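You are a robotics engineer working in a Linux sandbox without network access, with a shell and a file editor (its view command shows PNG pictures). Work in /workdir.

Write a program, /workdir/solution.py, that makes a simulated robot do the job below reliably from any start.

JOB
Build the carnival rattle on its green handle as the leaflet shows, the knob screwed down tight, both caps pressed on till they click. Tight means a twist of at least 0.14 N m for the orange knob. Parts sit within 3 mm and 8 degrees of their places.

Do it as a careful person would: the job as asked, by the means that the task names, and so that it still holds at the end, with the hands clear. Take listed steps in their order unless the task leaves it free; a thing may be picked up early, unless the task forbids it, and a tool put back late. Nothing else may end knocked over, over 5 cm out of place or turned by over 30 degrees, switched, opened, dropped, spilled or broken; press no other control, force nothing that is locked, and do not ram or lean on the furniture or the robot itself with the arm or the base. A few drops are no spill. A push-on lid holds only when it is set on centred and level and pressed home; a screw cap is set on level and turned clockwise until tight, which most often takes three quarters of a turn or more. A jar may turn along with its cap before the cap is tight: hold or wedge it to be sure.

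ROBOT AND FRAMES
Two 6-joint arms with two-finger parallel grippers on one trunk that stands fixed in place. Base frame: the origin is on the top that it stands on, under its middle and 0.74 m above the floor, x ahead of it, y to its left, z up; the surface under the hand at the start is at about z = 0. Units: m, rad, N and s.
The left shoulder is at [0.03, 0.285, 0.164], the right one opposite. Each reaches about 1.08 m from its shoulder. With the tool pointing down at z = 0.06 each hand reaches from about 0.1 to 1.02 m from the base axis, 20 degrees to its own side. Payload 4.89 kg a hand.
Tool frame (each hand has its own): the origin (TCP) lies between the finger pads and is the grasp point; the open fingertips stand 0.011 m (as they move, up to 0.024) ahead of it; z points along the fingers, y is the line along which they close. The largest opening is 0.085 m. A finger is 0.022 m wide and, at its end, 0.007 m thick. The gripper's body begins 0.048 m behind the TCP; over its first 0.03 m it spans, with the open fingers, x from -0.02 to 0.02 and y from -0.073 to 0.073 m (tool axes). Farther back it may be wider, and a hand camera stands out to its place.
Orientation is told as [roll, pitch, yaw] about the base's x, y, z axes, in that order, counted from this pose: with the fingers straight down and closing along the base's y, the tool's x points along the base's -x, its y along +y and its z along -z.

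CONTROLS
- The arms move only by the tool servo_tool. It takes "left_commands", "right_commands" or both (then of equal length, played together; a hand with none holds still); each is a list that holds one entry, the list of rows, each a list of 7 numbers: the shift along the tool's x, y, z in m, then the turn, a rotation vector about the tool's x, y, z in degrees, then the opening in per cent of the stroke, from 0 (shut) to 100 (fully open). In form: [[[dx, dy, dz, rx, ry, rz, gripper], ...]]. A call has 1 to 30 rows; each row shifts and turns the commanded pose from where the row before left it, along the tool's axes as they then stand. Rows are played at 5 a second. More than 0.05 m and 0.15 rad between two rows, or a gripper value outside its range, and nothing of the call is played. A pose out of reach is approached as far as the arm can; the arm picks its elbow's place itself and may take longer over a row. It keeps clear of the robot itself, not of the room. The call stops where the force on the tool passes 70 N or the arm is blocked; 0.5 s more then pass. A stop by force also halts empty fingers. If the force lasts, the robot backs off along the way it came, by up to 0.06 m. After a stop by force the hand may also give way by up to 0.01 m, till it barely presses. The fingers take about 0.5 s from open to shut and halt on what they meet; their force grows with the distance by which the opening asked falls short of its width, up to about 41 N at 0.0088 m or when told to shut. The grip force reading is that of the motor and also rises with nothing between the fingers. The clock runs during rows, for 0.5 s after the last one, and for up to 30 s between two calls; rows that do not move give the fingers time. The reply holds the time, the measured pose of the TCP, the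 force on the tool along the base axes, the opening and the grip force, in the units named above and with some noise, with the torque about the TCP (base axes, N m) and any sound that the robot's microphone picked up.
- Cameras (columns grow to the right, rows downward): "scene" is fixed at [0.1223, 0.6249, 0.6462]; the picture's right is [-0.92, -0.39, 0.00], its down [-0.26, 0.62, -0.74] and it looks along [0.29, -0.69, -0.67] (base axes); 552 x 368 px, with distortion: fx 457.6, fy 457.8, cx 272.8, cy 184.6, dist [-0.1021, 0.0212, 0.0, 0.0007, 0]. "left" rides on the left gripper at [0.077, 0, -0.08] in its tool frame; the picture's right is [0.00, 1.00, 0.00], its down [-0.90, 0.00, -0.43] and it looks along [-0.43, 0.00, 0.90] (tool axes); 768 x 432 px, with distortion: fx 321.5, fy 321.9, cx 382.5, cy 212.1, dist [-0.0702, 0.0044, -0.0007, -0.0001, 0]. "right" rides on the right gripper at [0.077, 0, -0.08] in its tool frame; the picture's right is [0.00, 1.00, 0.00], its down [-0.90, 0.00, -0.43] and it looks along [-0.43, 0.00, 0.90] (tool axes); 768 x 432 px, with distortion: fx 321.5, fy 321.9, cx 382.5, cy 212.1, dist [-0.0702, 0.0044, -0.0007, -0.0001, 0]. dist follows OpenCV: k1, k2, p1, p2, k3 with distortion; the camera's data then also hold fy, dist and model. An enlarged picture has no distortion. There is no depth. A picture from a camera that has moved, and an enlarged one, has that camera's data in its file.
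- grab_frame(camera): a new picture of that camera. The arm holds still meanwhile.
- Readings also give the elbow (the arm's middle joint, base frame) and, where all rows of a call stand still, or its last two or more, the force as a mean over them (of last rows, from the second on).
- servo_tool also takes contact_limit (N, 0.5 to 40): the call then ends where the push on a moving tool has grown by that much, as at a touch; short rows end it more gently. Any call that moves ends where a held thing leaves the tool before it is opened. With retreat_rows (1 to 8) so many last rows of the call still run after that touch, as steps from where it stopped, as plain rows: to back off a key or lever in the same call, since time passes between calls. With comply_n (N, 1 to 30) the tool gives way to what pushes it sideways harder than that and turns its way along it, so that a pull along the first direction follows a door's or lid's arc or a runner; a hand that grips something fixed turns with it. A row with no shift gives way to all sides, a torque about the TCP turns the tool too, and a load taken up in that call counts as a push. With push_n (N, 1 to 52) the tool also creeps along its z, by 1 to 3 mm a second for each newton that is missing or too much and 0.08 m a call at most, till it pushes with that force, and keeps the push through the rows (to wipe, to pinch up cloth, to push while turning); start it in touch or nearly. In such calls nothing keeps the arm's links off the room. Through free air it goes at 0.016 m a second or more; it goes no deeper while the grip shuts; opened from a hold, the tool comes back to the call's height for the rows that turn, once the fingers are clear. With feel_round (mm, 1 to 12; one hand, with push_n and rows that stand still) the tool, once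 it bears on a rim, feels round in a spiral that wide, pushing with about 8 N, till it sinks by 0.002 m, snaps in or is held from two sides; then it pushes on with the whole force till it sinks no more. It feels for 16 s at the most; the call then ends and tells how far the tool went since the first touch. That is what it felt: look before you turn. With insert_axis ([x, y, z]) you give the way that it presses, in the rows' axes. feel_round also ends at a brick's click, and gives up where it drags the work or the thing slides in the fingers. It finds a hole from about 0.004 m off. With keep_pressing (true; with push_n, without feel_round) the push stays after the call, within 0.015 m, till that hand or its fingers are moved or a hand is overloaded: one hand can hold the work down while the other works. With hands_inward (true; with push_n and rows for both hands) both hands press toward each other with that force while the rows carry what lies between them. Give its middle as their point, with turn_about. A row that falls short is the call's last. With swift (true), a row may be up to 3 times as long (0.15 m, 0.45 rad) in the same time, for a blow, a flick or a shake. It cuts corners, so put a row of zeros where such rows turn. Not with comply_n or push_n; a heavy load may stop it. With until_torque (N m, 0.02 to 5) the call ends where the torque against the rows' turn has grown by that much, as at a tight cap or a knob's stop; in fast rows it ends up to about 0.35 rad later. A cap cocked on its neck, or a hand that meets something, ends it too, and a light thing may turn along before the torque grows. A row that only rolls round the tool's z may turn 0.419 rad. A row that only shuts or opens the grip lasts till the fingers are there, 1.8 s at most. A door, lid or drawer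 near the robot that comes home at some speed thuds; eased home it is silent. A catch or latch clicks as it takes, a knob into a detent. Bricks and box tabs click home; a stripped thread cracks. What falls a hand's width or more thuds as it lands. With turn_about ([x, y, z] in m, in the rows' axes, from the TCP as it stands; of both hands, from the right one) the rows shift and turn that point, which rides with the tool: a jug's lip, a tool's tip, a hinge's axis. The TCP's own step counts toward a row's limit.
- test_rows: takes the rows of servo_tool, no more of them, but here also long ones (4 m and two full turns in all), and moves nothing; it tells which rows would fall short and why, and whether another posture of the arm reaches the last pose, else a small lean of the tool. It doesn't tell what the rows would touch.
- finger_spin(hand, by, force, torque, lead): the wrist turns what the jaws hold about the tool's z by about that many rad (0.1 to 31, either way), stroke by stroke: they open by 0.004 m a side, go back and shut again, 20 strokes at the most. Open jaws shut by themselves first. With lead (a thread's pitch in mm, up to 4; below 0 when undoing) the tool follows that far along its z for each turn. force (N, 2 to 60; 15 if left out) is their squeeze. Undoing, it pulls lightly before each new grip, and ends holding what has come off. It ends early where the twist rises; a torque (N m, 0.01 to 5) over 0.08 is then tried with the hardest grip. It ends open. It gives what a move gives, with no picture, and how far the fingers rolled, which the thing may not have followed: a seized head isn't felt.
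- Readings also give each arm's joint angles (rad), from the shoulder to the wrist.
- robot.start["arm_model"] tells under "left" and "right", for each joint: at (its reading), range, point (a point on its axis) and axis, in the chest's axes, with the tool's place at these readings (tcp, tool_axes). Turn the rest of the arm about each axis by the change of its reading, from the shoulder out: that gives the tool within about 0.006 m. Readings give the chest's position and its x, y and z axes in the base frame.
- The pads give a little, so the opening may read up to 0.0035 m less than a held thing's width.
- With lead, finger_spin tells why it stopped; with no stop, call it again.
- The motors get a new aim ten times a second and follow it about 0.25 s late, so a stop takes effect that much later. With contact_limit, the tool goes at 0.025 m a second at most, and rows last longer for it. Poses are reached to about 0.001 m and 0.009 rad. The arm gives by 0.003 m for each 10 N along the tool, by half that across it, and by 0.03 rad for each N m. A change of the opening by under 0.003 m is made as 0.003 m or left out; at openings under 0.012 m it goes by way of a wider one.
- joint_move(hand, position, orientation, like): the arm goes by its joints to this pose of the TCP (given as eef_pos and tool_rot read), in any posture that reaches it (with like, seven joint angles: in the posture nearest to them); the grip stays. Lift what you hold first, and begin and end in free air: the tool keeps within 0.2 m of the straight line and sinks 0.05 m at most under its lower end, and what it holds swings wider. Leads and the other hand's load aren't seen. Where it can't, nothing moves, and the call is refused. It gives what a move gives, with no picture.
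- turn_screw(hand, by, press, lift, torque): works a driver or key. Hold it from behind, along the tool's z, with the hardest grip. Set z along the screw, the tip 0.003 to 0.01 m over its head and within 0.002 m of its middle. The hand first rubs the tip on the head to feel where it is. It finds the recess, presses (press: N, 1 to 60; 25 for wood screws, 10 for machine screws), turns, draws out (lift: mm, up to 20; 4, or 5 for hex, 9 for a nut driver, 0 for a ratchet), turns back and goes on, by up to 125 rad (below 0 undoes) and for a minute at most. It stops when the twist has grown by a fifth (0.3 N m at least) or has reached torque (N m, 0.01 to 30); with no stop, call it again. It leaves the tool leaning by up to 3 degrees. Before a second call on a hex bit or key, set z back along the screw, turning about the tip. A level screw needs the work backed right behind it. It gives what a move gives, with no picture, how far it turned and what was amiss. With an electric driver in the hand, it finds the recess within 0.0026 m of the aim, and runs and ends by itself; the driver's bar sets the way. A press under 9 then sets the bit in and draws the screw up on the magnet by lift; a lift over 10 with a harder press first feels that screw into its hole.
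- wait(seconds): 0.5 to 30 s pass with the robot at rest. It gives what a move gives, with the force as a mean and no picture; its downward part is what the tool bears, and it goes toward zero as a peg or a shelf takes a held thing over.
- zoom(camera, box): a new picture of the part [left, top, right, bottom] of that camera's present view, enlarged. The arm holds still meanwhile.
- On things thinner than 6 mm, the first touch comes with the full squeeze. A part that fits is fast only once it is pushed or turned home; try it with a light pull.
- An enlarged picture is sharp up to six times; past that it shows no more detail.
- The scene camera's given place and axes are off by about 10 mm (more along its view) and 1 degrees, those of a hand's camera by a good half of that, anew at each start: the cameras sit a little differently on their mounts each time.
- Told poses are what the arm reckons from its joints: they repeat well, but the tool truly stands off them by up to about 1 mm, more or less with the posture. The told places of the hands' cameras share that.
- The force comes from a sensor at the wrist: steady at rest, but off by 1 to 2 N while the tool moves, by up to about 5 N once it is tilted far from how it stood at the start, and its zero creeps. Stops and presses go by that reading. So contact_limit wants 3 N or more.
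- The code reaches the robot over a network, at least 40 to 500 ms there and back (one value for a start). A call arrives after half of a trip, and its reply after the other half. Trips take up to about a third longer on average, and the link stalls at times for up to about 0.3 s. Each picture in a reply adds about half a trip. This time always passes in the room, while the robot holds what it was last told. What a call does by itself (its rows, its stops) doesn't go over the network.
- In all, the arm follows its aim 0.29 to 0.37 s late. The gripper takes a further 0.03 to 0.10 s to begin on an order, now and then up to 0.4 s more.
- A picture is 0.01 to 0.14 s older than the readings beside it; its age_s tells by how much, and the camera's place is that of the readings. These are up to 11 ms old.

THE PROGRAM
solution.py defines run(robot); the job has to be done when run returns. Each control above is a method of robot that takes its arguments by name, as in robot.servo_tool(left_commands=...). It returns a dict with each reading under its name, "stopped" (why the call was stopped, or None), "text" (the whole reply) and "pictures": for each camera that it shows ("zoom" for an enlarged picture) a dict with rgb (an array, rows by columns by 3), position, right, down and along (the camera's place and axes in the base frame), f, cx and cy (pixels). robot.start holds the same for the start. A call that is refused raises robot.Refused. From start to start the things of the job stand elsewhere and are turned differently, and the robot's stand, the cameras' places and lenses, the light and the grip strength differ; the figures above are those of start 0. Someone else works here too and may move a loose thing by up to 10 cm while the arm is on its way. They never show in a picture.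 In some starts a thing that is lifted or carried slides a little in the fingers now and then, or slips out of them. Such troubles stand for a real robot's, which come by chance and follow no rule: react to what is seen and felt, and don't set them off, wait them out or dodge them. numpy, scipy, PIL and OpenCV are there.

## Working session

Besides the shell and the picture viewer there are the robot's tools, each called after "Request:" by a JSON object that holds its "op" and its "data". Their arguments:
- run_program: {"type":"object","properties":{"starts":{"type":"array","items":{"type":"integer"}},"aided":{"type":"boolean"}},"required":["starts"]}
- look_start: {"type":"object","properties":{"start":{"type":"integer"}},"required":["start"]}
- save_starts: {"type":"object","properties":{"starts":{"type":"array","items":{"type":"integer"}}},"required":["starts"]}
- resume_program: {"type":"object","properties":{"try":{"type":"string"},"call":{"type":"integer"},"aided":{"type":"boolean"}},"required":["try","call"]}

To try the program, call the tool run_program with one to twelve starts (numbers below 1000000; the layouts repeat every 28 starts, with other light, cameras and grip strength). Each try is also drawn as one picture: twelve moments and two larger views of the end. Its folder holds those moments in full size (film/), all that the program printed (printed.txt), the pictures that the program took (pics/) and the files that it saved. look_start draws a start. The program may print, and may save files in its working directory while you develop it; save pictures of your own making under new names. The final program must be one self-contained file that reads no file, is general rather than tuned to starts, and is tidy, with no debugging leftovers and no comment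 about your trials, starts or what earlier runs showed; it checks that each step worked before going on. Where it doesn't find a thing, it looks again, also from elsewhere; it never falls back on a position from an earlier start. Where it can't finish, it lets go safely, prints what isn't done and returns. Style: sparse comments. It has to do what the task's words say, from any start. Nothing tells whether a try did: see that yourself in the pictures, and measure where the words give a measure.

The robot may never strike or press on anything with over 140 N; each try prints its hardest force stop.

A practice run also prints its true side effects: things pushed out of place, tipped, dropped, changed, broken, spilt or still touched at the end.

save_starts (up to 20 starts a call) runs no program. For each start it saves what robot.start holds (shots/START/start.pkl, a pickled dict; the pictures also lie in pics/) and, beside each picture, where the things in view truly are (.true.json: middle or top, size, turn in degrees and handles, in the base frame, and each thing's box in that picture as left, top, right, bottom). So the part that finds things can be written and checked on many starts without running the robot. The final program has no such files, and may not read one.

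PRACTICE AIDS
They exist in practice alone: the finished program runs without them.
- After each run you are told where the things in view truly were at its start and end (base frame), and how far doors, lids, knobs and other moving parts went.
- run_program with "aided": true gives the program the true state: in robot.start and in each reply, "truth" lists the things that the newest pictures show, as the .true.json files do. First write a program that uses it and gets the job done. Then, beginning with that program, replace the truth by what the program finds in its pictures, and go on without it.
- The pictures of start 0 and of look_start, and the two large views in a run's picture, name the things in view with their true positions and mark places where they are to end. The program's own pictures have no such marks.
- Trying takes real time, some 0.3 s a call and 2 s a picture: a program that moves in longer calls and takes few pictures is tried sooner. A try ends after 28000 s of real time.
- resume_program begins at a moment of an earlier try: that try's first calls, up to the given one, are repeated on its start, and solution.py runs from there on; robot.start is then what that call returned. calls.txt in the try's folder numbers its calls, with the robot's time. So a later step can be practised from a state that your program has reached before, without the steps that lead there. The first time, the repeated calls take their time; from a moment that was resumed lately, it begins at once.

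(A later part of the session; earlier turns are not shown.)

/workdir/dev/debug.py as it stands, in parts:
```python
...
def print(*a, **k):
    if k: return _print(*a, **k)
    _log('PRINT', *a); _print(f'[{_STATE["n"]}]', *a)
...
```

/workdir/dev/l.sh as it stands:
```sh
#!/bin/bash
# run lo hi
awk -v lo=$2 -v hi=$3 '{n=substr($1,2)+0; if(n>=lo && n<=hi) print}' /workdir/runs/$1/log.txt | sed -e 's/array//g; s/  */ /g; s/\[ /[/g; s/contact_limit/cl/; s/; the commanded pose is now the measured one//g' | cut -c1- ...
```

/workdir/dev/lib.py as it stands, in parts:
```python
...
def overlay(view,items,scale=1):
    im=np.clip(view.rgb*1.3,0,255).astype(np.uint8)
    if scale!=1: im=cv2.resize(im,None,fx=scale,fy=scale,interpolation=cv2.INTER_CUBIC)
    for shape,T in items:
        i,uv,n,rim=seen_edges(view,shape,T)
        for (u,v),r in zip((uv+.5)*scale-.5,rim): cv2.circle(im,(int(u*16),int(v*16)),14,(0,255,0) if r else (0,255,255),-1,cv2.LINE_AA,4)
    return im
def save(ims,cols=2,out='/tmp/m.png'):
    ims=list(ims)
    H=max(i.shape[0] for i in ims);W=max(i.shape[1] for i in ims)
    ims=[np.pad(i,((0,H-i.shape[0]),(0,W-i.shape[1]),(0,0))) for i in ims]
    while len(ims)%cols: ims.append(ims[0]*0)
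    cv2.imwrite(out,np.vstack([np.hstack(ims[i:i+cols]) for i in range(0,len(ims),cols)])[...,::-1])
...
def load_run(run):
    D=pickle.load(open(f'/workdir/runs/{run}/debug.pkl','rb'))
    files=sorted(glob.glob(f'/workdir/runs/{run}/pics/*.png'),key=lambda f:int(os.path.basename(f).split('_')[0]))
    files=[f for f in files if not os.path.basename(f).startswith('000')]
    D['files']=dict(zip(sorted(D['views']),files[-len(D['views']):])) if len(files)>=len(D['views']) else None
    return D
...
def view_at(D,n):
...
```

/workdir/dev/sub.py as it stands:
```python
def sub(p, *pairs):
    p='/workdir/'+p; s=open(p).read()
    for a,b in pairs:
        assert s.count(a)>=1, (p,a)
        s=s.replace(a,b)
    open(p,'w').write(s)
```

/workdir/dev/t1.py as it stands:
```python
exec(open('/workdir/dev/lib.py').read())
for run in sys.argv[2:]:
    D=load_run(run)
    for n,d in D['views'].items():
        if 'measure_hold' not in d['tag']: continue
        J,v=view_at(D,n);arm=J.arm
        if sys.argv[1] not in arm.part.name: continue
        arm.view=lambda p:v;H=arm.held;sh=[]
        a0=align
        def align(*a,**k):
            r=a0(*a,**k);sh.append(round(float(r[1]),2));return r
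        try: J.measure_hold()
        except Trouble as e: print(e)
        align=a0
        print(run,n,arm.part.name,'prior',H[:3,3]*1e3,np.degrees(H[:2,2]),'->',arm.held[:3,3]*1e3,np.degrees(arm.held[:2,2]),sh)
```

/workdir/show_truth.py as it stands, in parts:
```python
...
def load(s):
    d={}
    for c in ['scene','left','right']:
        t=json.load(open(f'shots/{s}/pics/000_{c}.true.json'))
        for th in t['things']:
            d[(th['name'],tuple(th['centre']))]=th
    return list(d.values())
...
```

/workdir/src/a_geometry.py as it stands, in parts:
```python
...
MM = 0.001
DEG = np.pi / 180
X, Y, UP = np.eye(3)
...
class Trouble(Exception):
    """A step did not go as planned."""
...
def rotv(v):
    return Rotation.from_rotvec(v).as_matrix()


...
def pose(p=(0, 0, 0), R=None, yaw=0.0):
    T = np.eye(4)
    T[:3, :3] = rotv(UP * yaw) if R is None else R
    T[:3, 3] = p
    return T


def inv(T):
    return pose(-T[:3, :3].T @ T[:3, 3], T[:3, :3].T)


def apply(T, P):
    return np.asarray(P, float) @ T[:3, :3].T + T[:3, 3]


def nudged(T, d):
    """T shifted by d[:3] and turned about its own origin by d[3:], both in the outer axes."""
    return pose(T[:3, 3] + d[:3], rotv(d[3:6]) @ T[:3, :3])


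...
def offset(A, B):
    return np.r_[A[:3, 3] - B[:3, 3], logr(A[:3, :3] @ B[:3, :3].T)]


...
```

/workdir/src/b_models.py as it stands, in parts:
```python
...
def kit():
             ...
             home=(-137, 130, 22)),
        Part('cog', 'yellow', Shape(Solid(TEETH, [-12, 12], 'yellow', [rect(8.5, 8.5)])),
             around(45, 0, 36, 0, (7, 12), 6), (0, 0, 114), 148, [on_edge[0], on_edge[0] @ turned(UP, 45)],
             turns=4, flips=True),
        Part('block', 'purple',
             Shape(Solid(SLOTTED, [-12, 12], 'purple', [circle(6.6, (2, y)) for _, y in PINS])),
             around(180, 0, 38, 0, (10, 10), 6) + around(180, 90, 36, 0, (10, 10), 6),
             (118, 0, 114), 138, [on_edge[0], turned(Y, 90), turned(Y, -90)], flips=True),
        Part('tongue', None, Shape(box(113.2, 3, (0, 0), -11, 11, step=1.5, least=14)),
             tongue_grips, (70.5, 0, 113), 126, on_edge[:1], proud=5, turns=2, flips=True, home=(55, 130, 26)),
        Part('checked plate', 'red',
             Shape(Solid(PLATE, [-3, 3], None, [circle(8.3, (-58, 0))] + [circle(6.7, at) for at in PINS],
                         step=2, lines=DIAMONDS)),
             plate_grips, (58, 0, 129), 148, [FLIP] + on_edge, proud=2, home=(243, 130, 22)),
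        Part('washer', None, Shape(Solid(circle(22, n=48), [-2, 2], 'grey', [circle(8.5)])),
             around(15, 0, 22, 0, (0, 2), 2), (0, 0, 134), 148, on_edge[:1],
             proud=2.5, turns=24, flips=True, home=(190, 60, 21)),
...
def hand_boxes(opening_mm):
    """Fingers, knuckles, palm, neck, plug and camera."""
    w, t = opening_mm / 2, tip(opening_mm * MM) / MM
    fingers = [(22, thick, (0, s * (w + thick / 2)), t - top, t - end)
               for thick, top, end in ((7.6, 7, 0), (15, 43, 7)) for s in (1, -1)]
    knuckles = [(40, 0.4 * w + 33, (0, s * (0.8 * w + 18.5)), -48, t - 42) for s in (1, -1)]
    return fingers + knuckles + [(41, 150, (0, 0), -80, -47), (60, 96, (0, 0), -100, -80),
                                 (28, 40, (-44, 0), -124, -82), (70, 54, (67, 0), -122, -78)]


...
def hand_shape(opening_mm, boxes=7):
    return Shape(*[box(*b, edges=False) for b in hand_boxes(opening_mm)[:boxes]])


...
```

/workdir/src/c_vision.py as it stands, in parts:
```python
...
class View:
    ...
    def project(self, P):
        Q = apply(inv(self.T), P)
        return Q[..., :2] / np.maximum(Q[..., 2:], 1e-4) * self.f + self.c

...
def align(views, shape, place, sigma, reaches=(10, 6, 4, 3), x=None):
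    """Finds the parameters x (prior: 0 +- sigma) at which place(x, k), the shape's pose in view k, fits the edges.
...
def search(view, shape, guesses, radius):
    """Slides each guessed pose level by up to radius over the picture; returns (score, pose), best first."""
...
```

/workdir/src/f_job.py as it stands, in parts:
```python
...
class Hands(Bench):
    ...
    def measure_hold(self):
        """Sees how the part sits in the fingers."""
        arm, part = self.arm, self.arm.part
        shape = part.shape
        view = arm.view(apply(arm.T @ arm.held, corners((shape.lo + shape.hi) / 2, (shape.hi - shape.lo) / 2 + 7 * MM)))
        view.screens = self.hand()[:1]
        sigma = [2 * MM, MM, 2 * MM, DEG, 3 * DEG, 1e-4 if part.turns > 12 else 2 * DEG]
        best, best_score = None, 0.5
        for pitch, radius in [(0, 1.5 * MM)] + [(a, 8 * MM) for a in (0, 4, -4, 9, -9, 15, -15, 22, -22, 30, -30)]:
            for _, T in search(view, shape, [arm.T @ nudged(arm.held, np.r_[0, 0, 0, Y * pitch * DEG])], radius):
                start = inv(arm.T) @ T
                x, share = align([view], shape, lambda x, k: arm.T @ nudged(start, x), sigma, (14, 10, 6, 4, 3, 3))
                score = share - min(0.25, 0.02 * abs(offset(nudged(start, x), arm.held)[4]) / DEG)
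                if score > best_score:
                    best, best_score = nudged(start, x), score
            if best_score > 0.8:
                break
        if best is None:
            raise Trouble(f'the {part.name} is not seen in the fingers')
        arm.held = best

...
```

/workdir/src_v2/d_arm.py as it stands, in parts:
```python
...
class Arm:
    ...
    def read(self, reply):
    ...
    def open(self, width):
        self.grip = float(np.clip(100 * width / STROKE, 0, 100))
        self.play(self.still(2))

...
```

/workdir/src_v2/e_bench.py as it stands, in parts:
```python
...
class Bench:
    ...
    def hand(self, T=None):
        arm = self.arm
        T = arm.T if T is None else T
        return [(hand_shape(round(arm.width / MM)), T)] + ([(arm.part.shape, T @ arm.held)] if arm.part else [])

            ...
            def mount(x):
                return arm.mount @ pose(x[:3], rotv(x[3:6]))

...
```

View /tmp/m.png

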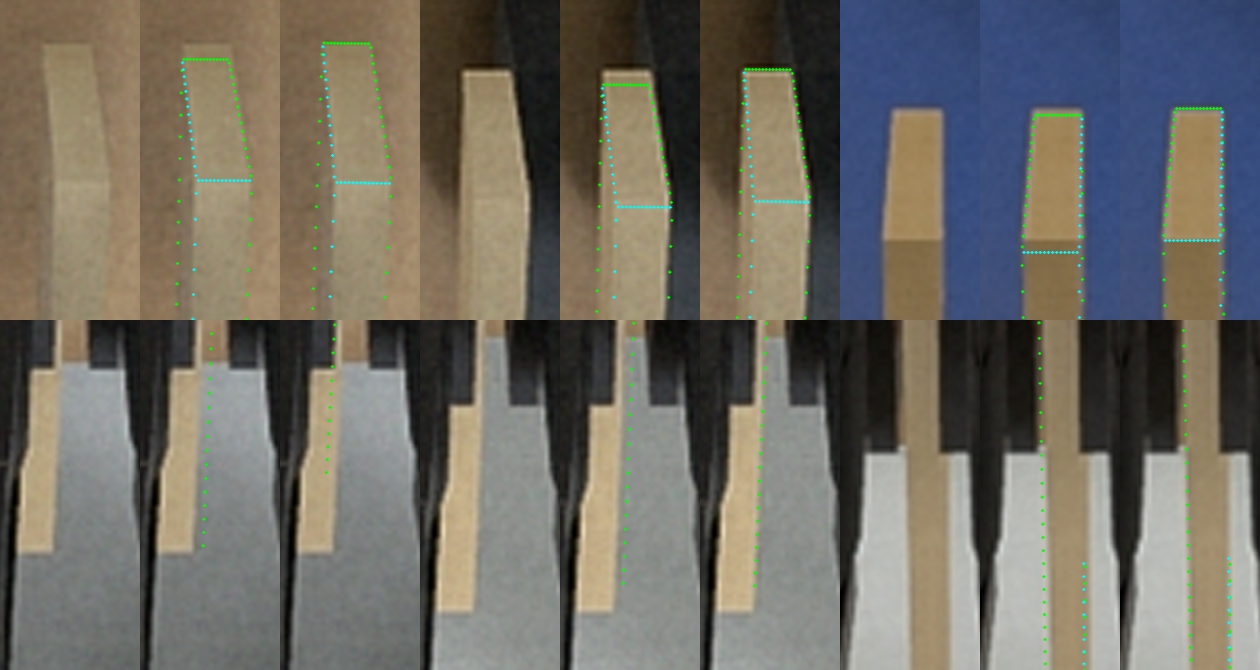

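```bash
cd /workdir; cp src/f_job.py /tmp/f.bak; python3 - <<'E'
import sys; sys.path.insert(0,'dev')
from sub import sub
sub('src/f_job.py',("view.screens = self.hand()[:1]","view.screens = [(hand_shape(round(arm.width / MM), 4), arm.T)]"))
E
R=$(cd runs; ls -d 020_* 019_*); python3 dev/t1.py tongue $R | cut -c1-170; cp /tmp/f.bak src/f_job.py; grep -h "^\S* \S* mount" runs/020_start{6,7,8,9}/log.txt; grep -h "held" runs/020_start6/log.txt; python3 - <<'E'
import json,glob
for s in range(0,28,3):
    for f in glob.glob(f'/workdir/shots/{s}/pics/*scene*.true.json'):
        for t in json.load(open(f)) if isinstance(json.load(open(f)),list) else json.load(open(f))['things']:
            if 'tongue' in t['name']: print(s,t)
E
```

```text
019_start0 137 tongue prior [12.99 -0.31 18.48] [-0.11 -0.02] -> [13.13  0.28 20.4 ] [2.07 0.66] [0.79, 0.79, 0.84, 0.79, 0.83, 0.65, 0.67, 0.65, 0.67, 0.66, 0.69, 0.66]
019_start0 155 tongue prior [12.27  0.25 17.06] [-5.78  0.25] -> [12.39  0.27 15.5 ] [-9.7   0.49] [0.77, 0.77, 0.81, 0.77, 0.85, 0.76, 0.83, 0.66, 0.78, 0.7, 0.74, 0.72]
019_start2 139 tongue prior [-12.67   0.21  19.03] [0.07 0.05] -> [-13.26   0.12  19.32] [0.55 0.08] [0.95]
019_start4 153 tongue prior [-12.88   0.09  19.56] [-0.12  0.18] -> [-13.11   0.29  18.81] [0.38 0.08] [0.81]
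020_start1 159 tongue prior [-13.01  -0.38  19.4 ] [-0.03 -0.2 ] -> [-13.12   0.18  18.5 ] [ 0.44 -0.01] [0.96]
020_start10 168 tongue prior [-12.93   0.03  18.08] [-0.18 -0.29] -> [-13.16  -0.09  18.33] [-0.04  0.15] [0.74, 0.74, 0.8]
020_start11 179 tongue prior [-13.03  -0.28  19.45] [-0.25 -0.19] -> [-12.85   0.12  19.68] [-0.01  0.33] [0.83]
020_start12 139 tongue prior [-13.26   0.08  19.47] [ 0.02 -0.03] -> [-13.61   0.18  18.85] [ 0.59 -0.  ] [0.96]
020_start13 214 tongue prior [-13.57  -0.03  18.94] [-0.03 -0.04] -> [-13.49  -0.31  19.06] [-0.06  0.13] [0.73, 0.73, 0.73, 0.75, 0.65, 0.73, 0.76, 0.75, 0.84, 0.71, 0.6
020_start14 176 tongue prior [-13.45  -0.33  19.27] [-0.04  0.03] -> [-13.31   0.24  19.13] [0.17 0.4 ] [0.85]
020_start3 155 tongue prior [-12.52   0.11  19.16] [0.05 0.07] -> [-12.53  -0.03  18.74] [-0.38 -0.09] [0.88]
020_start5 166 tongue prior [-12.5    0.37  19.53] [0.04 0.22] -> [-12.7   -0.06  19.12] [ 0.38 -0.06] [0.88]
020_start6 134 tongue prior [-13.39  -0.12  19.13] [0.05 0.3 ] -> [-11.88  -0.37  18.44] [-2.01 -0.13] [0.75, 0.75, 0.78, 0.68, 0.72, 0.63, 0.72, 0.71, 0.72, 0.65, 0.63, 
020_start6 154 tongue prior [-12.08  -0.33  19.28] [-2.23 -0.1 ] -> [-12.45  -0.18  20.24] [-1.64 -0.44] [0.83]
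020_start7 160 tongue prior [-13.03   0.28  19.23] [-0.38 -0.19] -> [-13.08   0.23  19.48] [ 0.04 -0.12] [0.97]
020_start8 151 tongue prior [-13.38   0.5   19.51] [-0.37 -0.16] -> [-13.75   0.42  19.99] [-0.22 -0.08] [0.96]
020_start9 157 tongue prior [-13.22   0.07  19.42] [-0.08 -0.18] -> [-13.69   0.13  19.7 ] [ 0.18 -0.46] [0.83]
[14 29s] mount [ 80.52  -5.79 -90.  ] rig [188.13 -14.81   0.38] -90.14554660749732
[26 58s] mount [ 83.47  -3.82 -80.73] rig [187.69 -14.78   0.49] -89.72742068755248
[14 25s] mount [ 86.05  -6.76 -87.11] rig [288.3   34.39   0.62] -90.18543581034952
[26 50s] mount [ 80.77   2.17 -82.03] rig [288.14  34.45   0.16] -90.00603850651879
[14 25s] mount [ 69.62   3.1  -79.72] rig [237.98  34.94   0.51] -89.8497175775638
[26 51s] mount [ 81.95   2.13 -78.84] rig [237.75  35.24  -0.03] -89.92829622494669
[14 21s] mount [ 77.85   1.44 -82.24] rig [288.17  35.39   0.06] -90.23308887957893
[26 44s] mount [ 83.9    3.73 -90.57] rig [287.97  35.4    0.04] -90.01598114965063
[54 106s] held [15.32  0.11 17.76] axis [0.28 0.38]
[78 159s] held [ 0.02  0.31 16.6 ] axis [-0.32  0.2 ]
[104 218s] held [-0.    0.36 16.84] axis [-0.02  0.27]
[134 284s] held [-12.08  -0.33  19.28] axis [-2.23 -0.1 ]
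[154 318s] held [-12.2   -0.3   19.16] axis [-1.26 -0.46]
[181 374s] held [-0.55  0.06 16.54] axis [0.28 0.03]
[210 432s] held [-0.71  0.14 22.86] axis [1.49 0.  ]
0 {'name': 'thin wooden tongue', 'centre': [0.368, -0.07, 0.026], 'size': [0.113, 0.003, 0.022], 'yaw': -90.0, 'tilt': 0, 'foot_top_z': [0.015, 0.038], 'box': [280, 163, 300, 203]}
3 {'name': 'thin wooden tongue', 'centre': [0.418, -0.07, 0.026], 'size': [0.113, 0.003, 0.022], 'yaw': -90.0, 'tilt': 0, 'foot_top_z': [0.015, 0.038], 'box': [244, 209, 270, 242]}
6 {'name': 'thin wooden tongue', 'centre': [0.318, -0.07, 0.026], 'size': [0.113, 0.003, 0.022], 'yaw': -90.0, 'tilt': 0, 'foot_top_z': [0.015, 0.038], 'box': [178, 204, 211, 236]}
9 {'name': 'thin wooden tongue', 'centre': [0.418, -0.02, 0.026], 'size': [0.113, 0.003, 0.022], 'yaw': -90.0, 'tilt': 0, 'foot_top_z': [0.015, 0.038], 'box': [256, 176, 281, 215]}
12 {'name': 'thin wooden tongue', 'centre': [0.418, 0.08, 0.026], 'size': [0.113, 0.003, 0.022], 'yaw': -90.0, 'tilt': 0, 'foot_top_z': [0.015, 0.038], 'box': [314, 218, 340, 253]}
15 {'name': 'thin wooden tongue', 'centre': [0.368, -0.07, 0.026], 'size': [0.113, 0.003, 0.022], 'yaw': -90.0, 'tilt': 0, 'foot_top_z': [0.015, 0.038], 'box': [312, 223, 340, 258]}
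18 {'name': 'thin wooden tongue', 'centre': [0.368, -0.07, 0.026], 'size': [0.113, 0.003, 0.022], 'yaw': -90.0, 'tilt': 0, 'foot_top_z': [0.015, 0.038], 'box': [224, 218, 247, 254]}
21 {'name': 'thin wooden tongue', 'centre': [0.418, -0.02, 0.026], 'size': [0.113, 0.003, 0.022], 'yaw': -90.0, 'tilt': 0, 'foot_top_z': [0.015, 0.038], 'box': [259, 219, 282, 257]}
24 {'name': 'thin wooden tongue', 'centre': [0.368, -0.12, 0.026], 'size': [0.113, 0.003, 0.022], 'yaw': -90.0, 'tilt': 0, 'foot_top_z': [0.015, 0.038], 'box': [241, 172, 277, 180]}
27 {'name': 'thin wooden tongue', 'centre': [0.418, -0.02, 0.026], 'size': [0.113, 0.003, 0.022], 'yaw': -90.0, 'tilt': 0, 'foot_top_z': [0.015, 0.038], 'box': [261, 235, 281, 261]}
```

```bash
cd /workdir; cat > /tmp/t.py <<'E'
exec(open('/workdir/dev/lib.py').read())
for run,n,ys in (('020_start6',134,(45+80,182+80,551-320+1250)),('020_start6',154,(70+80,200+80,610-320+1250))):
    D=load_run(run);J,v=view_at(D,n);arm=J.arm
    goal=(np.array(ys)+.5)/4-.5
    P=np.array([(56.6,0,11),(56.6,0,-11),(-56.6,0,-11)])*MM
    def f(x): return v.project(apply(arm.T@pose((x[0]*MM,0,x[1]*MM),rotv(Y*x[2]*DEG)),P))[:,1]-goal
    r=least_squares(f,[-13,19,0]);print(r.x,r.fun,f([-13.39,19.13,0]),v.f,v.c,v.size, arm.mount[:3,3]);print(r.jac)
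    print(np.linalg.inv(r.jac))
E
python3 /tmp/t.py; dev/l.sh 020_start6 4 14 200
```

```text
[-14.07  26.26   3.49] [-0.  0. -0.] [ 3.71 -0.19 28.28] 481.3 [351.8 104. ] [768 435] [ 0.08 -0.01 -0.09]
[[-3.64 -1.1   0.62]
 [-4.15 -1.58  2.59]
 [-1.96 -2.74 -2.47]]
[[-0.61  0.25  0.1 ]
 [ 0.85 -0.57 -0.38]
 [-0.46  0.43 -0.07]]
[-13.98  25.39   2.26] [-0. -0.  0.] [ 3.82  1.96 23.22] 485.7 [351.6 111. ] [768 435] [ 0.08 -0.01 -0.09]
[[-3.67 -1.11  0.54]
 [-4.2  -1.58  2.51]
 [-1.99 -2.82 -2.51]]
[[-0.59  0.23  0.1 ]
 [ 0.83 -0.55 -0.37]
 [-0.47  0.44 -0.06]]
[4 11s] servo r 2 p [320.5 -30.2 337.3] r [-0.1 22. -0.2] F [0.7 0.1 0.1] M [-0.02 0.11 -0.01] w 0.0853 
[5 13s] servo r 6 p [219.9 -68.3 209.8] r [-0.1 0.2 -0.1] F [0.4 -0.2 0.1] M [0.04 0.06 -0.02] w 0.0853 
[7 17s] servo r 13 p [189.7 -67.5 209.7] r [0. 0.1 -90.2] F [0. -0.1 0.3] M [0.03 0.01 -0.01] w 0.0853 
[7 17s] fit 6 calibrate 0.91 445 (([-0.71, 3.36, -8.65]), ([0.2 , 0.19, 0.23]))
[9 22s] servo r 13 p [229.6 -98.4 259.9] r [20.3 9.5 1.8] F [-0.1 0. 1.4] M [-0.04 -0.03 -0.03] w 0.0853 
[9 22s] fit 8 calibrate 0.96 382 (([11.6 , 5.23, -8.36]), ([0.25, 0. , 0.21]))
[11 25s] servo r 8 p [229.7 -68.4 209.7] r [18.2 17.4 47.8] F [1.1 0.9 1.1] M [-0.11 0.08 0.06] w 0.0853 
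[11 25s] fit 10 calibrate 0.99 292 (([-3.58, 1.68, -6.18]), ([-0.03, 0.16, 0.21]))
[13 29s] servo r 9 p [190. -68. 209.8] r [0.1 -0.1 90.1] F [-0.2 0. 0.6] M [0.01 -0.03 -0.02] w 0.0853 
[13 29s] fit 12 calibrate 0.91 371 (([-1.84, -7.17, -7.37]), ([-0.14, -0.04, 0.11]))
[14 29s] fit 14 calibrate 0.92 322 (([-5.27, -6.98, -9.05]), ([-0.03, 0.04, -0.1 ]))
[14 29s] mount [80.52 -5.79 -90. ] rig [188.13 -14.81 0.38] -90.14554660749732
```

```bash
cd /workdir; cat > /tmp/t.py <<'E'
exec(open('/workdir/dev/lib.py').read())
ims=[]
for run,n,x0 in (('020_start6',134,(-14.07,26.26,3.49)),('020_start6',154,(-13.98,25.39,2.26)),('019_start0',137,None),('019_start0',155,None),('020_start13',214,None)):
    D=load_run(run);J,v=view_at(D,n);arm=J.arm;shape=arm.part.shape
    sigma=[2*MM,MM,2*MM,DEG,3*DEG,2*DEG]
    for boxes in (7,4):
        v.screens=[(hand_shape(3,boxes),arm.T)];res=[]
        t=time.time()
        for dz in (0,4,8,12):
          for pitch in (0,4,-4,9,-9):
            for _,T in search(v,shape,[arm.T@nudged(arm.held,np.r_[0,0,dz*MM,Y*pitch*DEG])],8*MM):
                start=inv(arm.T)@T
                x,share=align([v],shape,lambda x,k:arm.T@nudged(start,x),sigma,(14,10,6,4,3,3));H=nudged(start,x)
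                res.append((round(share,2),dz,pitch,(H[:3,3]*1e3).round(1).tolist(),round(np.degrees(H[0,2]),1),H))
        res.sort(key=lambda r:-r[0]);print(run,n,boxes,round(time.time()-t,1))
        for r in res[:5]: print('  ',r[:5])
    im=overlay(v,[(shape,arm.T@res[0][5])],2);c=(v.project(apply(arm.T,[0.03,0,0.01]))*2).astype(int)
    ims.append(im[:,c[0]-100:c[0]+100])
save(ims,5)
E
python3 /tmp/t.py | sed 's/np.float64//g'
```

```text
020_start6 134 7 0.5
   ((0.92), 4, 4, [-13.1, -0.5, 23.3], (-3.1))
   ((0.92), 4, 9, [-13.1, -0.5, 23.3], (-3.3))
   ((0.9), 8, 9, [-14.1, -0.3, 27.2], (-3.9))
   ((0.9), 12, 9, [-15.2, 0.0, 31.1], (-4.6))
   ((0.89), 12, 4, [-15.3, 0.0, 31.0], (-4.3))
020_start6 134 4 0.4
   ((0.88), 12, 0, [-14.6, 0.1, 27.2], (-2.8))
   ((0.87), 4, 4, [-13.4, 0.0, 25.2], (-4.0))
   ((0.87), 8, 0, [-14.0, 0.1, 26.2], (-3.4))
   ((0.87), 8, 4, [-13.9, 0.1, 26.1], (-3.5))
   ((0.87), 12, 4, [-14.4, 0.1, 26.8], (-3.1))
020_start6 154 7 0.5
   ((0.85), 4, -9, [-13.9, -0.1, 23.3], (7.5))
   ((0.84), 0, 4, [-12.1, -0.3, 19.1], (-1.5))
   ((0.82), 0, 0, [-12.2, -0.3, 19.1], (-1.2))
   ((0.82), 0, -4, [-12.2, -0.3, 19.0], (-1.0))
   ((0.82), 8, 0, [-14.5, 0.3, 27.2], (-2.4))
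020_start6 154 4 0.4
   ((0.84), 4, 0, [-13.7, 0.1, 24.8], (-2.5))
   ((0.84), 8, 0, [-14.2, 0.2, 25.7], (-1.9))
   ((0.83), 0, 0, [-12.4, -0.2, 20.2], (-1.6))
   ((0.82), 12, -9, [-12.0, 0.3, 30.8], (6.2))
   ((0.8), 0, 9, [-9.2, -0.7, 19.2], (-13.6))
019_start0 137 7 0.5
   ((0.84), 0, 4, [15.1, 0.3, 17.8], (-4.9))
   ((0.83), 0, 9, [12.2, 0.3, 16.8], (-8.5))
   ((0.79), 0, 0, [13.1, 0.3, 20.4], (2.1))
   ((0.79), 0, -4, [13.1, 0.3, 20.5], (2.2))
   ((0.79), 4, 9, [12.0, 0.1, 21.3], (-8.6))
019_start0 137 4 0.4
   ((0.84), 0, 4, [15.1, 0.3, 17.8], (-4.9))
   ((0.83), 0, 9, [12.2, 0.3, 16.8], (-8.5))
   ((0.79), 0, 0, [13.1, 0.3, 20.4], (2.1))
   ((0.79), 0, -4, [13.1, 0.3, 20.5], (2.2))
   ((0.79), 4, 9, [12.0, 0.1, 21.3], (-8.6))
019_start0 155 7 0.5
   ((0.85), 0, 9, [12.7, 0.4, 16.0], (-14.5))
   ((0.84), 4, 9, [12.7, 0.3, 20.4], (-16.3))
   ((0.81), 0, 4, [12.4, 0.3, 15.5], (-9.7))
   ((0.81), 4, 4, [12.2, 0.2, 20.5], (-10.5))
   ((0.8), 8, 0, [12.4, -0.1, 25.1], (-2.8))
019_start0 155 4 0.4
   ((0.85), 0, 9, [12.7, 0.4, 16.0], (-14.5))
   ((0.84), 4, 9, [12.7, 0.3, 20.4], (-16.3))
   ((0.81), 0, 4, [12.4, 0.3, 15.5], (-9.7))
   ((0.81), 4, 4, [12.2, 0.2, 20.5], (-10.5))
   ((0.8), 8, 0, [12.4, -0.1, 25.1], (-2.8))
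020_start13 214 7 0.5
   ((0.87), 0, 0, [-13.4, 0.2, 18.6], (0.1))
   ((0.87), 0, -4, [-13.4, 0.2, 18.5], (0.2))
   ((0.86), 0, 4, [-13.4, 0.2, 18.7], (0.0))
   ((0.84), 4, 0, [-14.5, 0.3, 22.5], (-0.4))
   ((0.84), 4, 4, [-14.5, 0.3, 22.5], (-0.5))
020_start13 214 4 0.4
   ((0.87), 4, 0, [-13.8, 0.2, 19.6], (0.2))
   ((0.87), 4, 4, [-13.7, 0.2, 19.4], (0.1))
   ((0.87), 8, 4, [-14.1, 0.2, 20.2], (0.6))
   ((0.78), 8, -4, [-15.9, 0.3, 25.5], (5.8))
   ((0.76), 8, -9, [-12.7, 0.3, 25.9], (9.1))
```

View /tmp/m.png

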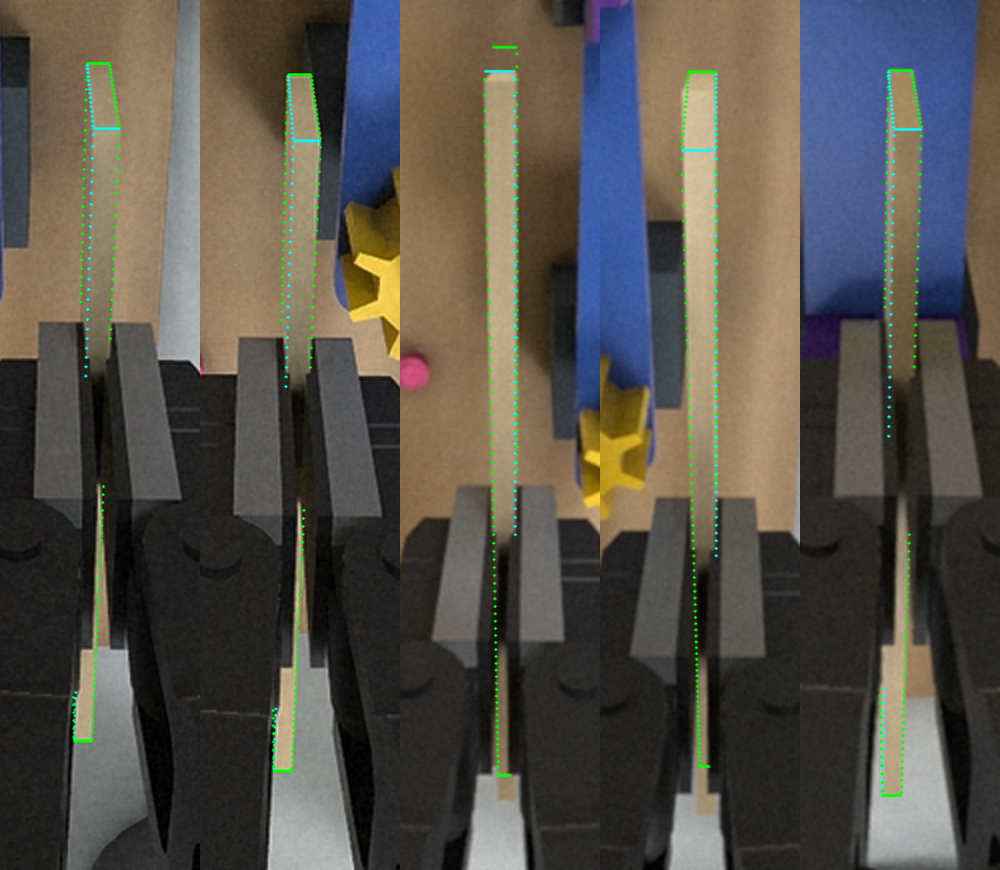

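```bash
cd /workdir; R=$(cd runs; ls -d 020_* 019_*); python3 dev/t1.py '' $R | cut -c1-150 > /tmp/before.txt; python3 - <<'E'
import sys; sys.path.insert(0,'dev')
from sub import sub
sub('src/b_models.py',("(0, s * (0.8 * w + 18.5)), -48, t - 42)","(0, s * (0.8 * w + 18.5)), -54, t - 42)"),("(41, 150, (0, 0), -80, -47)","(41, 150, (0, 0), -80, -54)"),("least=14","least=24"))
s=open('src/f_job.py').read()
a=s.index("        best, best_score = None, 0.5\n");b=s.index("        if best is None:\n            raise Trouble(f'the {part.name} is not seen in the fingers')")
s=s[:a]+'''        slides = [(0, 0, 1.5 * MM)] + list(product((0, 4, 8, 12), (0, 4, -4, 9, -9, 15, -15, 22, -22, 30, -30), [8 * MM]))
        best, best_score = None, 0.5
        for sunk, pitch, radius in slides:
            for _, T in search(view, shape, [arm.T @ nudged(arm.held, np.r_[UP * sunk * MM, Y * pitch * DEG])], radius):
                start = inv(arm.T) @ T
                x, share = align([view], shape, lambda x, k: arm.T @ nudged(start, x), sigma, (14, 10, 6, 4, 3, 3))
                moved = np.abs(offset(nudged(start, x), arm.held))
                score = share - min(0.25, 0.012 * moved[4] / DEG + 0.004 * moved[2] / MM)
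                if score > best_score:
                    best, best_score = nudged(start, x), score
            if best_score > 0.9:
                break
'''+s[b:]
open('src/f_job.py','w').write(s)
E
sed -i 's/np.degrees(arm.held\[:2,2\]),sh)/np.degrees(arm.held[:2,2]),sh[0],max(sh),len(sh))/' dev/t1.py
time python3 dev/t1.py '' $R | cut -c1-150 > /tmp/after.txt; grep tongue /tmp/after.txt; python3 - <<'E'
import re,numpy as np
for a,b in zip(open('/tmp/before.txt'),open('/tmp/after.txt')):
    if 'tongue' in a: continue
    g=lambda s:[np.array(x.split(),float) for x in re.findall(r'\[([^\],]*)\]',s)[:4]]
    A,B=g(a),g(b)
    if np.abs(A[2]-B[2]).max()>0.4 or np.abs(A[3]-B[3]).max()>0.7 or np.abs(B[0]-B[2]).max()>1.5 or np.abs(B[1]-B[3]).max()>2: print(b.strip(),'| was',A[2],A[3])
E
```

```text
019_start0 137 tongue prior [12.99 -0.31 18.48] [-0.11 -0.02] -> [13.13  0.28 20.49] [2.15 0.67] 0.82 0.82 45
019_start0 155 tongue prior [12.27  0.25 17.06] [-5.78  0.25] -> [12.66  0.18 18.13] [-2.37 -0.34] 0.8 0.88 45
019_start2 139 tongue prior [-12.67   0.21  19.03] [0.07 0.05] -> [-13.28   0.12  19.37] [0.59 0.09] 0.96 0.96 1
019_start4 153 tongue prior [-12.88   0.09  19.56] [-0.12  0.18] -> [-13.98   0.33  21.9 ] [-0.09  0.18] 0.85 0.95 45
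020_start1 159 tongue prior [-13.01  -0.38  19.4 ] [-0.03 -0.2 ] -> [-13.08   0.17  18.33] [0.48 0.02] 0.98 0.98 1
020_start10 168 tongue prior [-12.93   0.03  18.08] [-0.18 -0.29] -> [-13.1   -0.33  17.86] [0.17 0.01] 0.89 0.9 45
020_start11 179 tongue prior [-13.03  -0.28  19.45] [-0.25 -0.19] -> [-12.12   0.16  16.59] [0.56 0.34] 0.84 0.88 45
020_start12 139 tongue prior [-13.26   0.08  19.47] [ 0.02 -0.03] -> [-13.59   0.19  18.76] [ 0.62 -0.01] 0.97 0.97 1
020_start13 214 tongue prior [-13.57  -0.03  18.94] [-0.03 -0.04] -> [-13.53   0.16  19.13] [-0.03  0.45] 0.89 0.9 45
020_start14 176 tongue prior [-13.45  -0.33  19.27] [-0.04  0.03] -> [-13.46   0.29  19.6 ] [0.2  0.45] 0.86 0.9 45
020_start3 155 tongue prior [-12.52   0.11  19.16] [0.05 0.07] -> [-12.69  -0.02  19.24] [ 0.09 -0.13] 0.93 0.93 1
020_start5 166 tongue prior [-12.5    0.37  19.53] [0.04 0.22] -> [-12.65  -0.16  19.05] [ 0.32 -0.01] 0.9 0.91 3
020_start6 134 tongue prior [-13.39  -0.12  19.13] [0.05 0.3 ] -> [-13.08  -0.54  23.22] [-3.14 -0.04] 0.83 0.93 45
020_start6 154 tongue prior [-12.08  -0.33  19.28] [-2.23 -0.1 ] -> [-12.19  -0.27  18.97] [-1.03 -0.45] 0.81 0.87 45
020_start7 160 tongue prior [-13.03   0.28  19.23] [-0.38 -0.19] -> [-13.11   0.23  19.53] [ 0.07 -0.13] 0.98 0.98 1
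020_start8 151 tongue prior [-13.38   0.5   19.51] [-0.37 -0.16] -> [-13.8    0.41  20.08] [-0.16 -0.08] 0.96 0.96 1
020_start9 157 tongue prior [-13.22   0.07  19.42] [-0.08 -0.18] -> [-13.66   0.13  19.66] [ 0.15 -0.44] 0.85 0.91 45
019_start0 294 second cap prior [-0.54 -0.72 20.35] [0.18 0.14] -> [-1.22  0.26 22.  ] [ 0.93 -0.07] 0.8 0.84 45 | was [-0.62  0.25 21.23] [0.12 0.04]
019_start2 252 first cap prior [ 0.35 -0.09 21.1 ] [-0.53  0.1 ] -> [ 0.14  0.05 20.82] [-0.74  0.09] 0.82 0.82 45 | was [-0.05  0.05 20.98] [0.06 0.1 ]
019_start4 211 washer prior [-0.32 -0.34 22.43] [ 0.27 -0.08] -> [-0.56 -0.12 22.74] [ 0.3  -0.17] 0.73 0.76 45 | was [-0.58 -0.12 22.72] [ 1.14 -0.12]
020_start1 301 second cap prior [-0.46  0.34 20.57] [ 0.06 -0.16] -> [-1.05 -0.33 22.23] [ 0.41 -0.28] 0.79 0.83 45 | was [-0.67 -0.34 21.71] [ 0.58 -0.21]
020_start11 299 first cap prior [-0.23  0.5  20.98] [-0.49  0.2 ] -> [-1.35 -0.14 22.08] [0.03 0.28] 0.77 0.79 45 | was [-0.75 -0.11 21.34] [0.48 0.19]
020_start13 273 washer prior [-0.09 -0.19 22.21] [-0.1   0.13] -> [-0.5   0.23 22.65] [ 0.24 -0.03] 0.76 0.77 45 | was [-0.14  0.25 22.18] [0.26 0.02]
020_start14 51 first cap prior [-0.06 -0.51 20.87] [0.01 0.41] -> [-1.02 -0.12 22.18] [0.05 0.71] 0.82 0.86 45 | was [-0.32 -0.06 21.22] [0.01 0.21]
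020_start3 49 knob prior [ 8.2   0.35 19.06] [6.02 0.31] -> [ 7.59  0.08 21.84] [3.95 0.12] 0.91 0.94 36 | was [ 7.83  0.07 21.5 ] [3.88 0.07]
020_start3 209 washer prior [-0.16  0.35 21.82] [-0.18  0.01] -> [-0.37  0.16 22.48] [0.5  0.03] 0.72 0.75 45 | was [ 0.26  0.12 21.67] [-0.16  0.05]
020_start5 222 washer prior [ 0.02  0.57 22.28] [0.08 0.22] -> [-0.73  0.13 23.4 ] [0.84 0.15] 0.74 0.8 45 | was [-0.21  0.07 22.81] [0.63 0.22]
020_start5 282 first cap prior [ 0.01 -0.18 22.07] [-9.99  0.1 ] -> [ 0.07 -0.08 21.95] [-9.57  0.47] 0.81 0.82 45 | was [ 0.51 -0.06 21.58] [-10.63   0.25]
020_start6 210 washer prior [-0.42 -0.12 22.16] [0.04 0.03] -> [-0.78  0.15 22.98] [ 0.67 -0.04] 0.77 0.8 45 | was [-0.71  0.14 22.86] [1.49 0.  ]
020_start7 312 second cap prior [ 0.18  0.47 20.47] [-0.07  0.  ] -> [-0.61  0.17 21.37] [ 0.29 -0.19] 0.8 0.82 45 | was [ 0.28  0.06 20.33] [-0.21 -0.09]
020_start9 265 first cap prior [ 2.35 -0.71 20.68] [-0.12  0.15] -> [ 1.53  0.1  21.86] [-0.01  0.07] 0.79 0.81 45 | was [ 1.93  0.1  21.33] [0.07 0.06]
real	1m48.828s
user	1m48.308s
sys	0m2.152s
```

```bash
cd /workdir; dev/l.sh 019_start4 153 166 150 | grep -E "cl'|held"; cat > /tmp/t.py <<'E'
exec(open('/workdir/dev/lib.py').read())
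ims=[]
for run,n in (('020_start6',134),('019_start4',153),('020_start11',179),('020_start9',157)):
    D=load_run(run);J,v=view_at(D,n);arm=J.arm;arm.view=lambda p:v;H=arm.held
    J.measure_hold()
    for items in ([],[(arm.part.shape,arm.T@H)],[(arm.part.shape,arm.T@arm.held)]):
        im=overlay(v,items,2);c=(v.project(apply(arm.T,[0.0,0,0.01]))*2).astype(int)
        ims.append(im[:,c[0]-52:c[0]+52])
save(ims,12)
E
python3 /tmp/t.py
```

```text
[153 311s] held [-12.89 0.28 18.51] axis [0.15 0.11]
[161 329s] servo l 16 {'cl': 8} p [288.9 -23.2 132.7] r [0.1 -0.2 -90.2] F [-0.1 0.6 1.6] M [-0.07 -0.02 0.01] w 0.0029 
[162 330s] servo l 2 {'cl': 8} p [288.9 -23.2 132.7] r [0.1 -0.2 -90.2] F [-0.5 1.5 5.4] M [-0.07 0.01 -0.01] w 0.0029 
```

View /tmp/m.png

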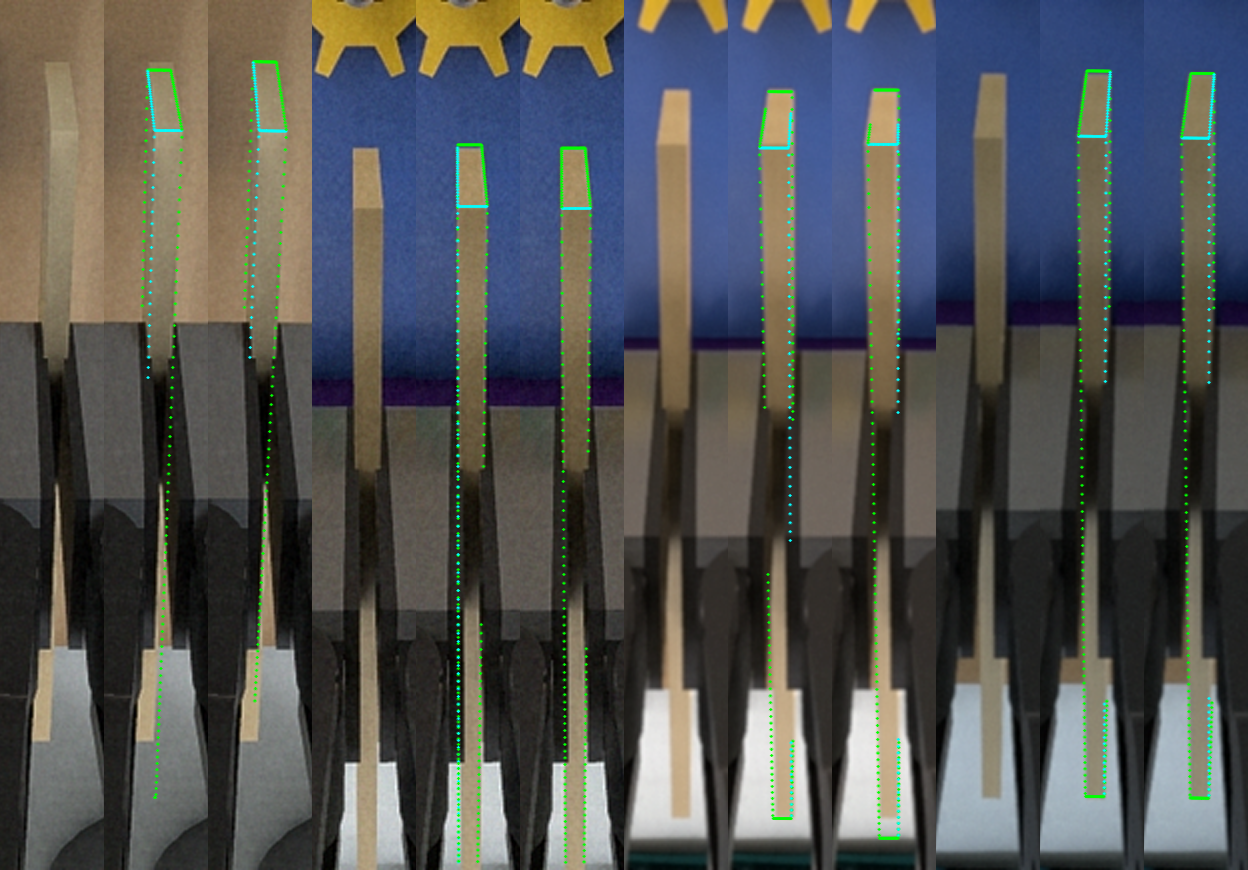

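```bash
cd /workdir; python3 - <<'E'
s=open('src/f_job.py').read()
a=s.index("        sigma = [2 * MM, MM, 2 * MM, DEG, 3 * DEG");b=s.index("        if best is None:\n            raise Trouble(f'the {part.name} is not seen in the fingers')")
s=s[:a]+'''        sigma = [0.7 * MM, MM, 4 * MM, DEG, 4 * DEG, 1e-4 if part.turns > 12 else 2 * DEG]
        slides = [(0, 0, MM)] + list(product((0, 5, 10), (0, 4, -4, 9, -9, 15, -15, 22, -22, 30, -30), [8 * MM]))
        best, best_score = None, 0.5
        for sunk, pitch, radius in slides:
            for _, T in search(view, shape, [arm.T @ nudged(arm.held, np.r_[UP * sunk * MM, Y * pitch * DEG])], radius):
                x, share = align([view], shape, lambda x, k: arm.T @ nudged(arm.held, x), sigma, (14, 10, 6, 4, 3, 3),
                                 offset(inv(arm.T) @ T, arm.held))
                score = share - min(0.25, 0.01 * np.abs(x[[0, 2, 4]]) @ (4 / MM, 1 / MM, 1 / DEG))
                if score > best_score:
                    best, best_score = nudged(arm.held, x), score
            if best_score > 0.85:
                break
'''+s[b:]
open('src/f_job.py','w').write(s)
E
cat > /tmp/cmp.py <<'E'
import re,numpy as np
for a,b in zip(open('/tmp/before.txt'),open('/tmp/after.txt')):
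    if 'tongue' in a: continue
    g=lambda s:[np.array(x.split(),float) for x in re.findall(r'\[([^\],]*)\]',s)[:4]]
    A,B=g(a),g(b)
    if np.abs(A[2]-B[2]).max()>0.4 or np.abs(A[3]-B[3]).max()>0.7 or np.abs(B[0]-B[2]).max()>1.5 or np.abs(B[1]-B[3]).max()>2: print(b.strip(),'| was',A[2],A[3])
E
R=$(cd runs; ls -d 020_* 019_*); time python3 dev/t1.py '' $R | cut -c1-150 > /tmp/after.txt; grep tongue /tmp/after.txt; python3 /tmp/cmp.py
```

```text
019_start0 137 tongue prior [12.99 -0.31 18.48] [-0.11 -0.02] -> [12.91  0.32 14.99] [-0.24  0.1 ] 0.82 0.83 34
019_start0 155 tongue prior [12.27  0.25 17.06] [-5.78  0.25] -> [12.65  0.18 18.2 ] [-2.31 -0.35] 0.8 0.81 34
019_start2 139 tongue prior [-12.67   0.21  19.03] [0.07 0.05] -> [-13.23   0.12  19.28] [0.52 0.09] 0.96 0.96 1
019_start4 153 tongue prior [-12.88   0.09  19.56] [-0.12  0.18] -> [-12.82   0.27  17.76] [0.58 0.1 ] 0.83 0.87 34
020_start1 159 tongue prior [-13.01  -0.38  19.4 ] [-0.03 -0.2 ] -> [-12.84   0.18  17.53] [0.64 0.04] 0.98 0.98 1
020_start10 168 tongue prior [-12.93   0.03  18.08] [-0.18 -0.29] -> [-12.95  -0.39  17.24] [ 0.33 -0.04] 0.89 0.89 1
020_start11 179 tongue prior [-13.03  -0.28  19.45] [-0.25 -0.19] -> [-12.88   0.11  19.72] [0.01 0.28] 0.84 0.88 34
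020_start12 139 tongue prior [-13.26   0.08  19.47] [ 0.02 -0.03] -> [-13.27   0.19  17.86] [ 0.81 -0.  ] 0.96 0.96 1
020_start13 214 tongue prior [-13.57  -0.03  18.94] [-0.03 -0.04] -> [-13.57   0.17  19.2 ] [0.02 0.45] 0.89 0.89 1
020_start14 176 tongue prior [-13.45  -0.33  19.27] [-0.04  0.03] -> [-13.32   0.25  19.13] [0.2  0.42] 0.86 0.86 1
020_start3 155 tongue prior [-12.52   0.11  19.16] [0.05 0.07] -> [-12.65  -0.02  19.13] [-0.01 -0.11] 0.91 0.91 1
020_start5 166 tongue prior [-12.5    0.37  19.53] [0.04 0.22] -> [-12.49  -0.2   18.49] [ 0.51 -0.05] 0.9 0.9 1
020_start6 134 tongue prior [-13.39  -0.12  19.13] [0.05 0.3 ] -> [-13.01  -0.58  22.65] [-2.84 -0.04] 0.85 0.92 34
020_start6 154 tongue prior [-12.08  -0.33  19.28] [-2.23 -0.1 ] -> [-12.1   -0.29  18.74] [-1.12 -0.45] 0.81 0.82 34
020_start7 160 tongue prior [-13.03   0.28  19.23] [-0.38 -0.19] -> [-13.11   0.23  19.53] [ 0.07 -0.13] 0.98 0.98 1
020_start8 151 tongue prior [-13.38   0.5   19.51] [-0.37 -0.16] -> [-13.75   0.41  20.  ] [-0.22 -0.08] 0.96 0.96 1
020_start9 157 tongue prior [-13.22   0.07  19.42] [-0.08 -0.18] -> [-13.67   0.13  19.65] [ 0.13 -0.43] 0.85 0.88 34
019_start2 191 washer prior [ 0.11 -0.03 21.43] [-0.   -0.06] -> [ 0.17  0.06 21.77] [0.14 0.18] 0.71 0.72 34 | was [-0.34  0.06 22.38] [1.34 0.07]
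019_start4 50 second cap prior [ 5.02 -0.   21.  ] [ 0.   -0.11] -> [ 6.1  -0.04 20.79] [ 0.14 -0.4 ] 0.92 0.92 1 | was [ 6.43 -0.07 20.35] [ 0.12 -0.27]
019_start4 211 washer prior [-0.32 -0.34 22.43] [ 0.27 -0.08] -> [-0.2  -0.12 22.28] [ 0.29 -0.08] 0.76 0.76 34 | was [-0.58 -0.12 22.72] [ 1.14 -0.12]
020_start11 333 second cap prior [-5.3   0.26 20.51] [-0.12  0.  ] -> [-5.31 -0.09 20.93] [-0.48 -0.02] 0.77 0.81 34 | was [-5.52 -0.09 21.08] [ 0.29 -0.07]
020_start12 196 washer prior [-0.17  0.06 22.43] [0.32 0.25] -> [-0.15 -0.01 22.42] [0.17 0.09] 0.7 0.71 34 | was [-0.8 -0.  23.2] [1.36 0.12]
020_start12 255 first cap prior [ 0.29  0.17 21.19] [-0.03 -0.29] -> [-0.19  0.31 21.18] [-0.23 -0.26] 0.81 0.82 34 | was [-0.68  0.3  21.7 ] [ 0.07 -0.26]
020_start13 365 second cap prior [-0.96 -0.01 21.08] [0.14 0.21] -> [-0.78  0.25 21.85] [0.69 0.18] 0.78 0.78 34 | was [-0.37  0.25 21.35] [0.15 0.24]
020_start3 49 knob prior [ 8.2   0.35 19.06] [6.02 0.31] -> [ 7.82  0.07 21.52] [3.86 0.07] 0.91 0.91 1 | was [ 7.83  0.07 21.5 ] [3.88 0.07]
020_start6 210 washer prior [-0.42 -0.12 22.16] [0.04 0.03] -> [-0.24  0.09 22.25] [0.18 0.04] 0.77 0.77 34 | was [-0.71  0.14 22.86] [1.49 0.  ]
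020_start8 204 washer prior [ 0.06  0.12 21.37] [ 0.33 -0.06] -> [ 0.09  0.1  21.17] [ 0.62 -0.15] 0.75 0.75 34 | was [ 0.39  0.13 20.75] [-0.01 -0.16]
real	1m16.765s
user	1m16.296s
sys	0m2.113s
```

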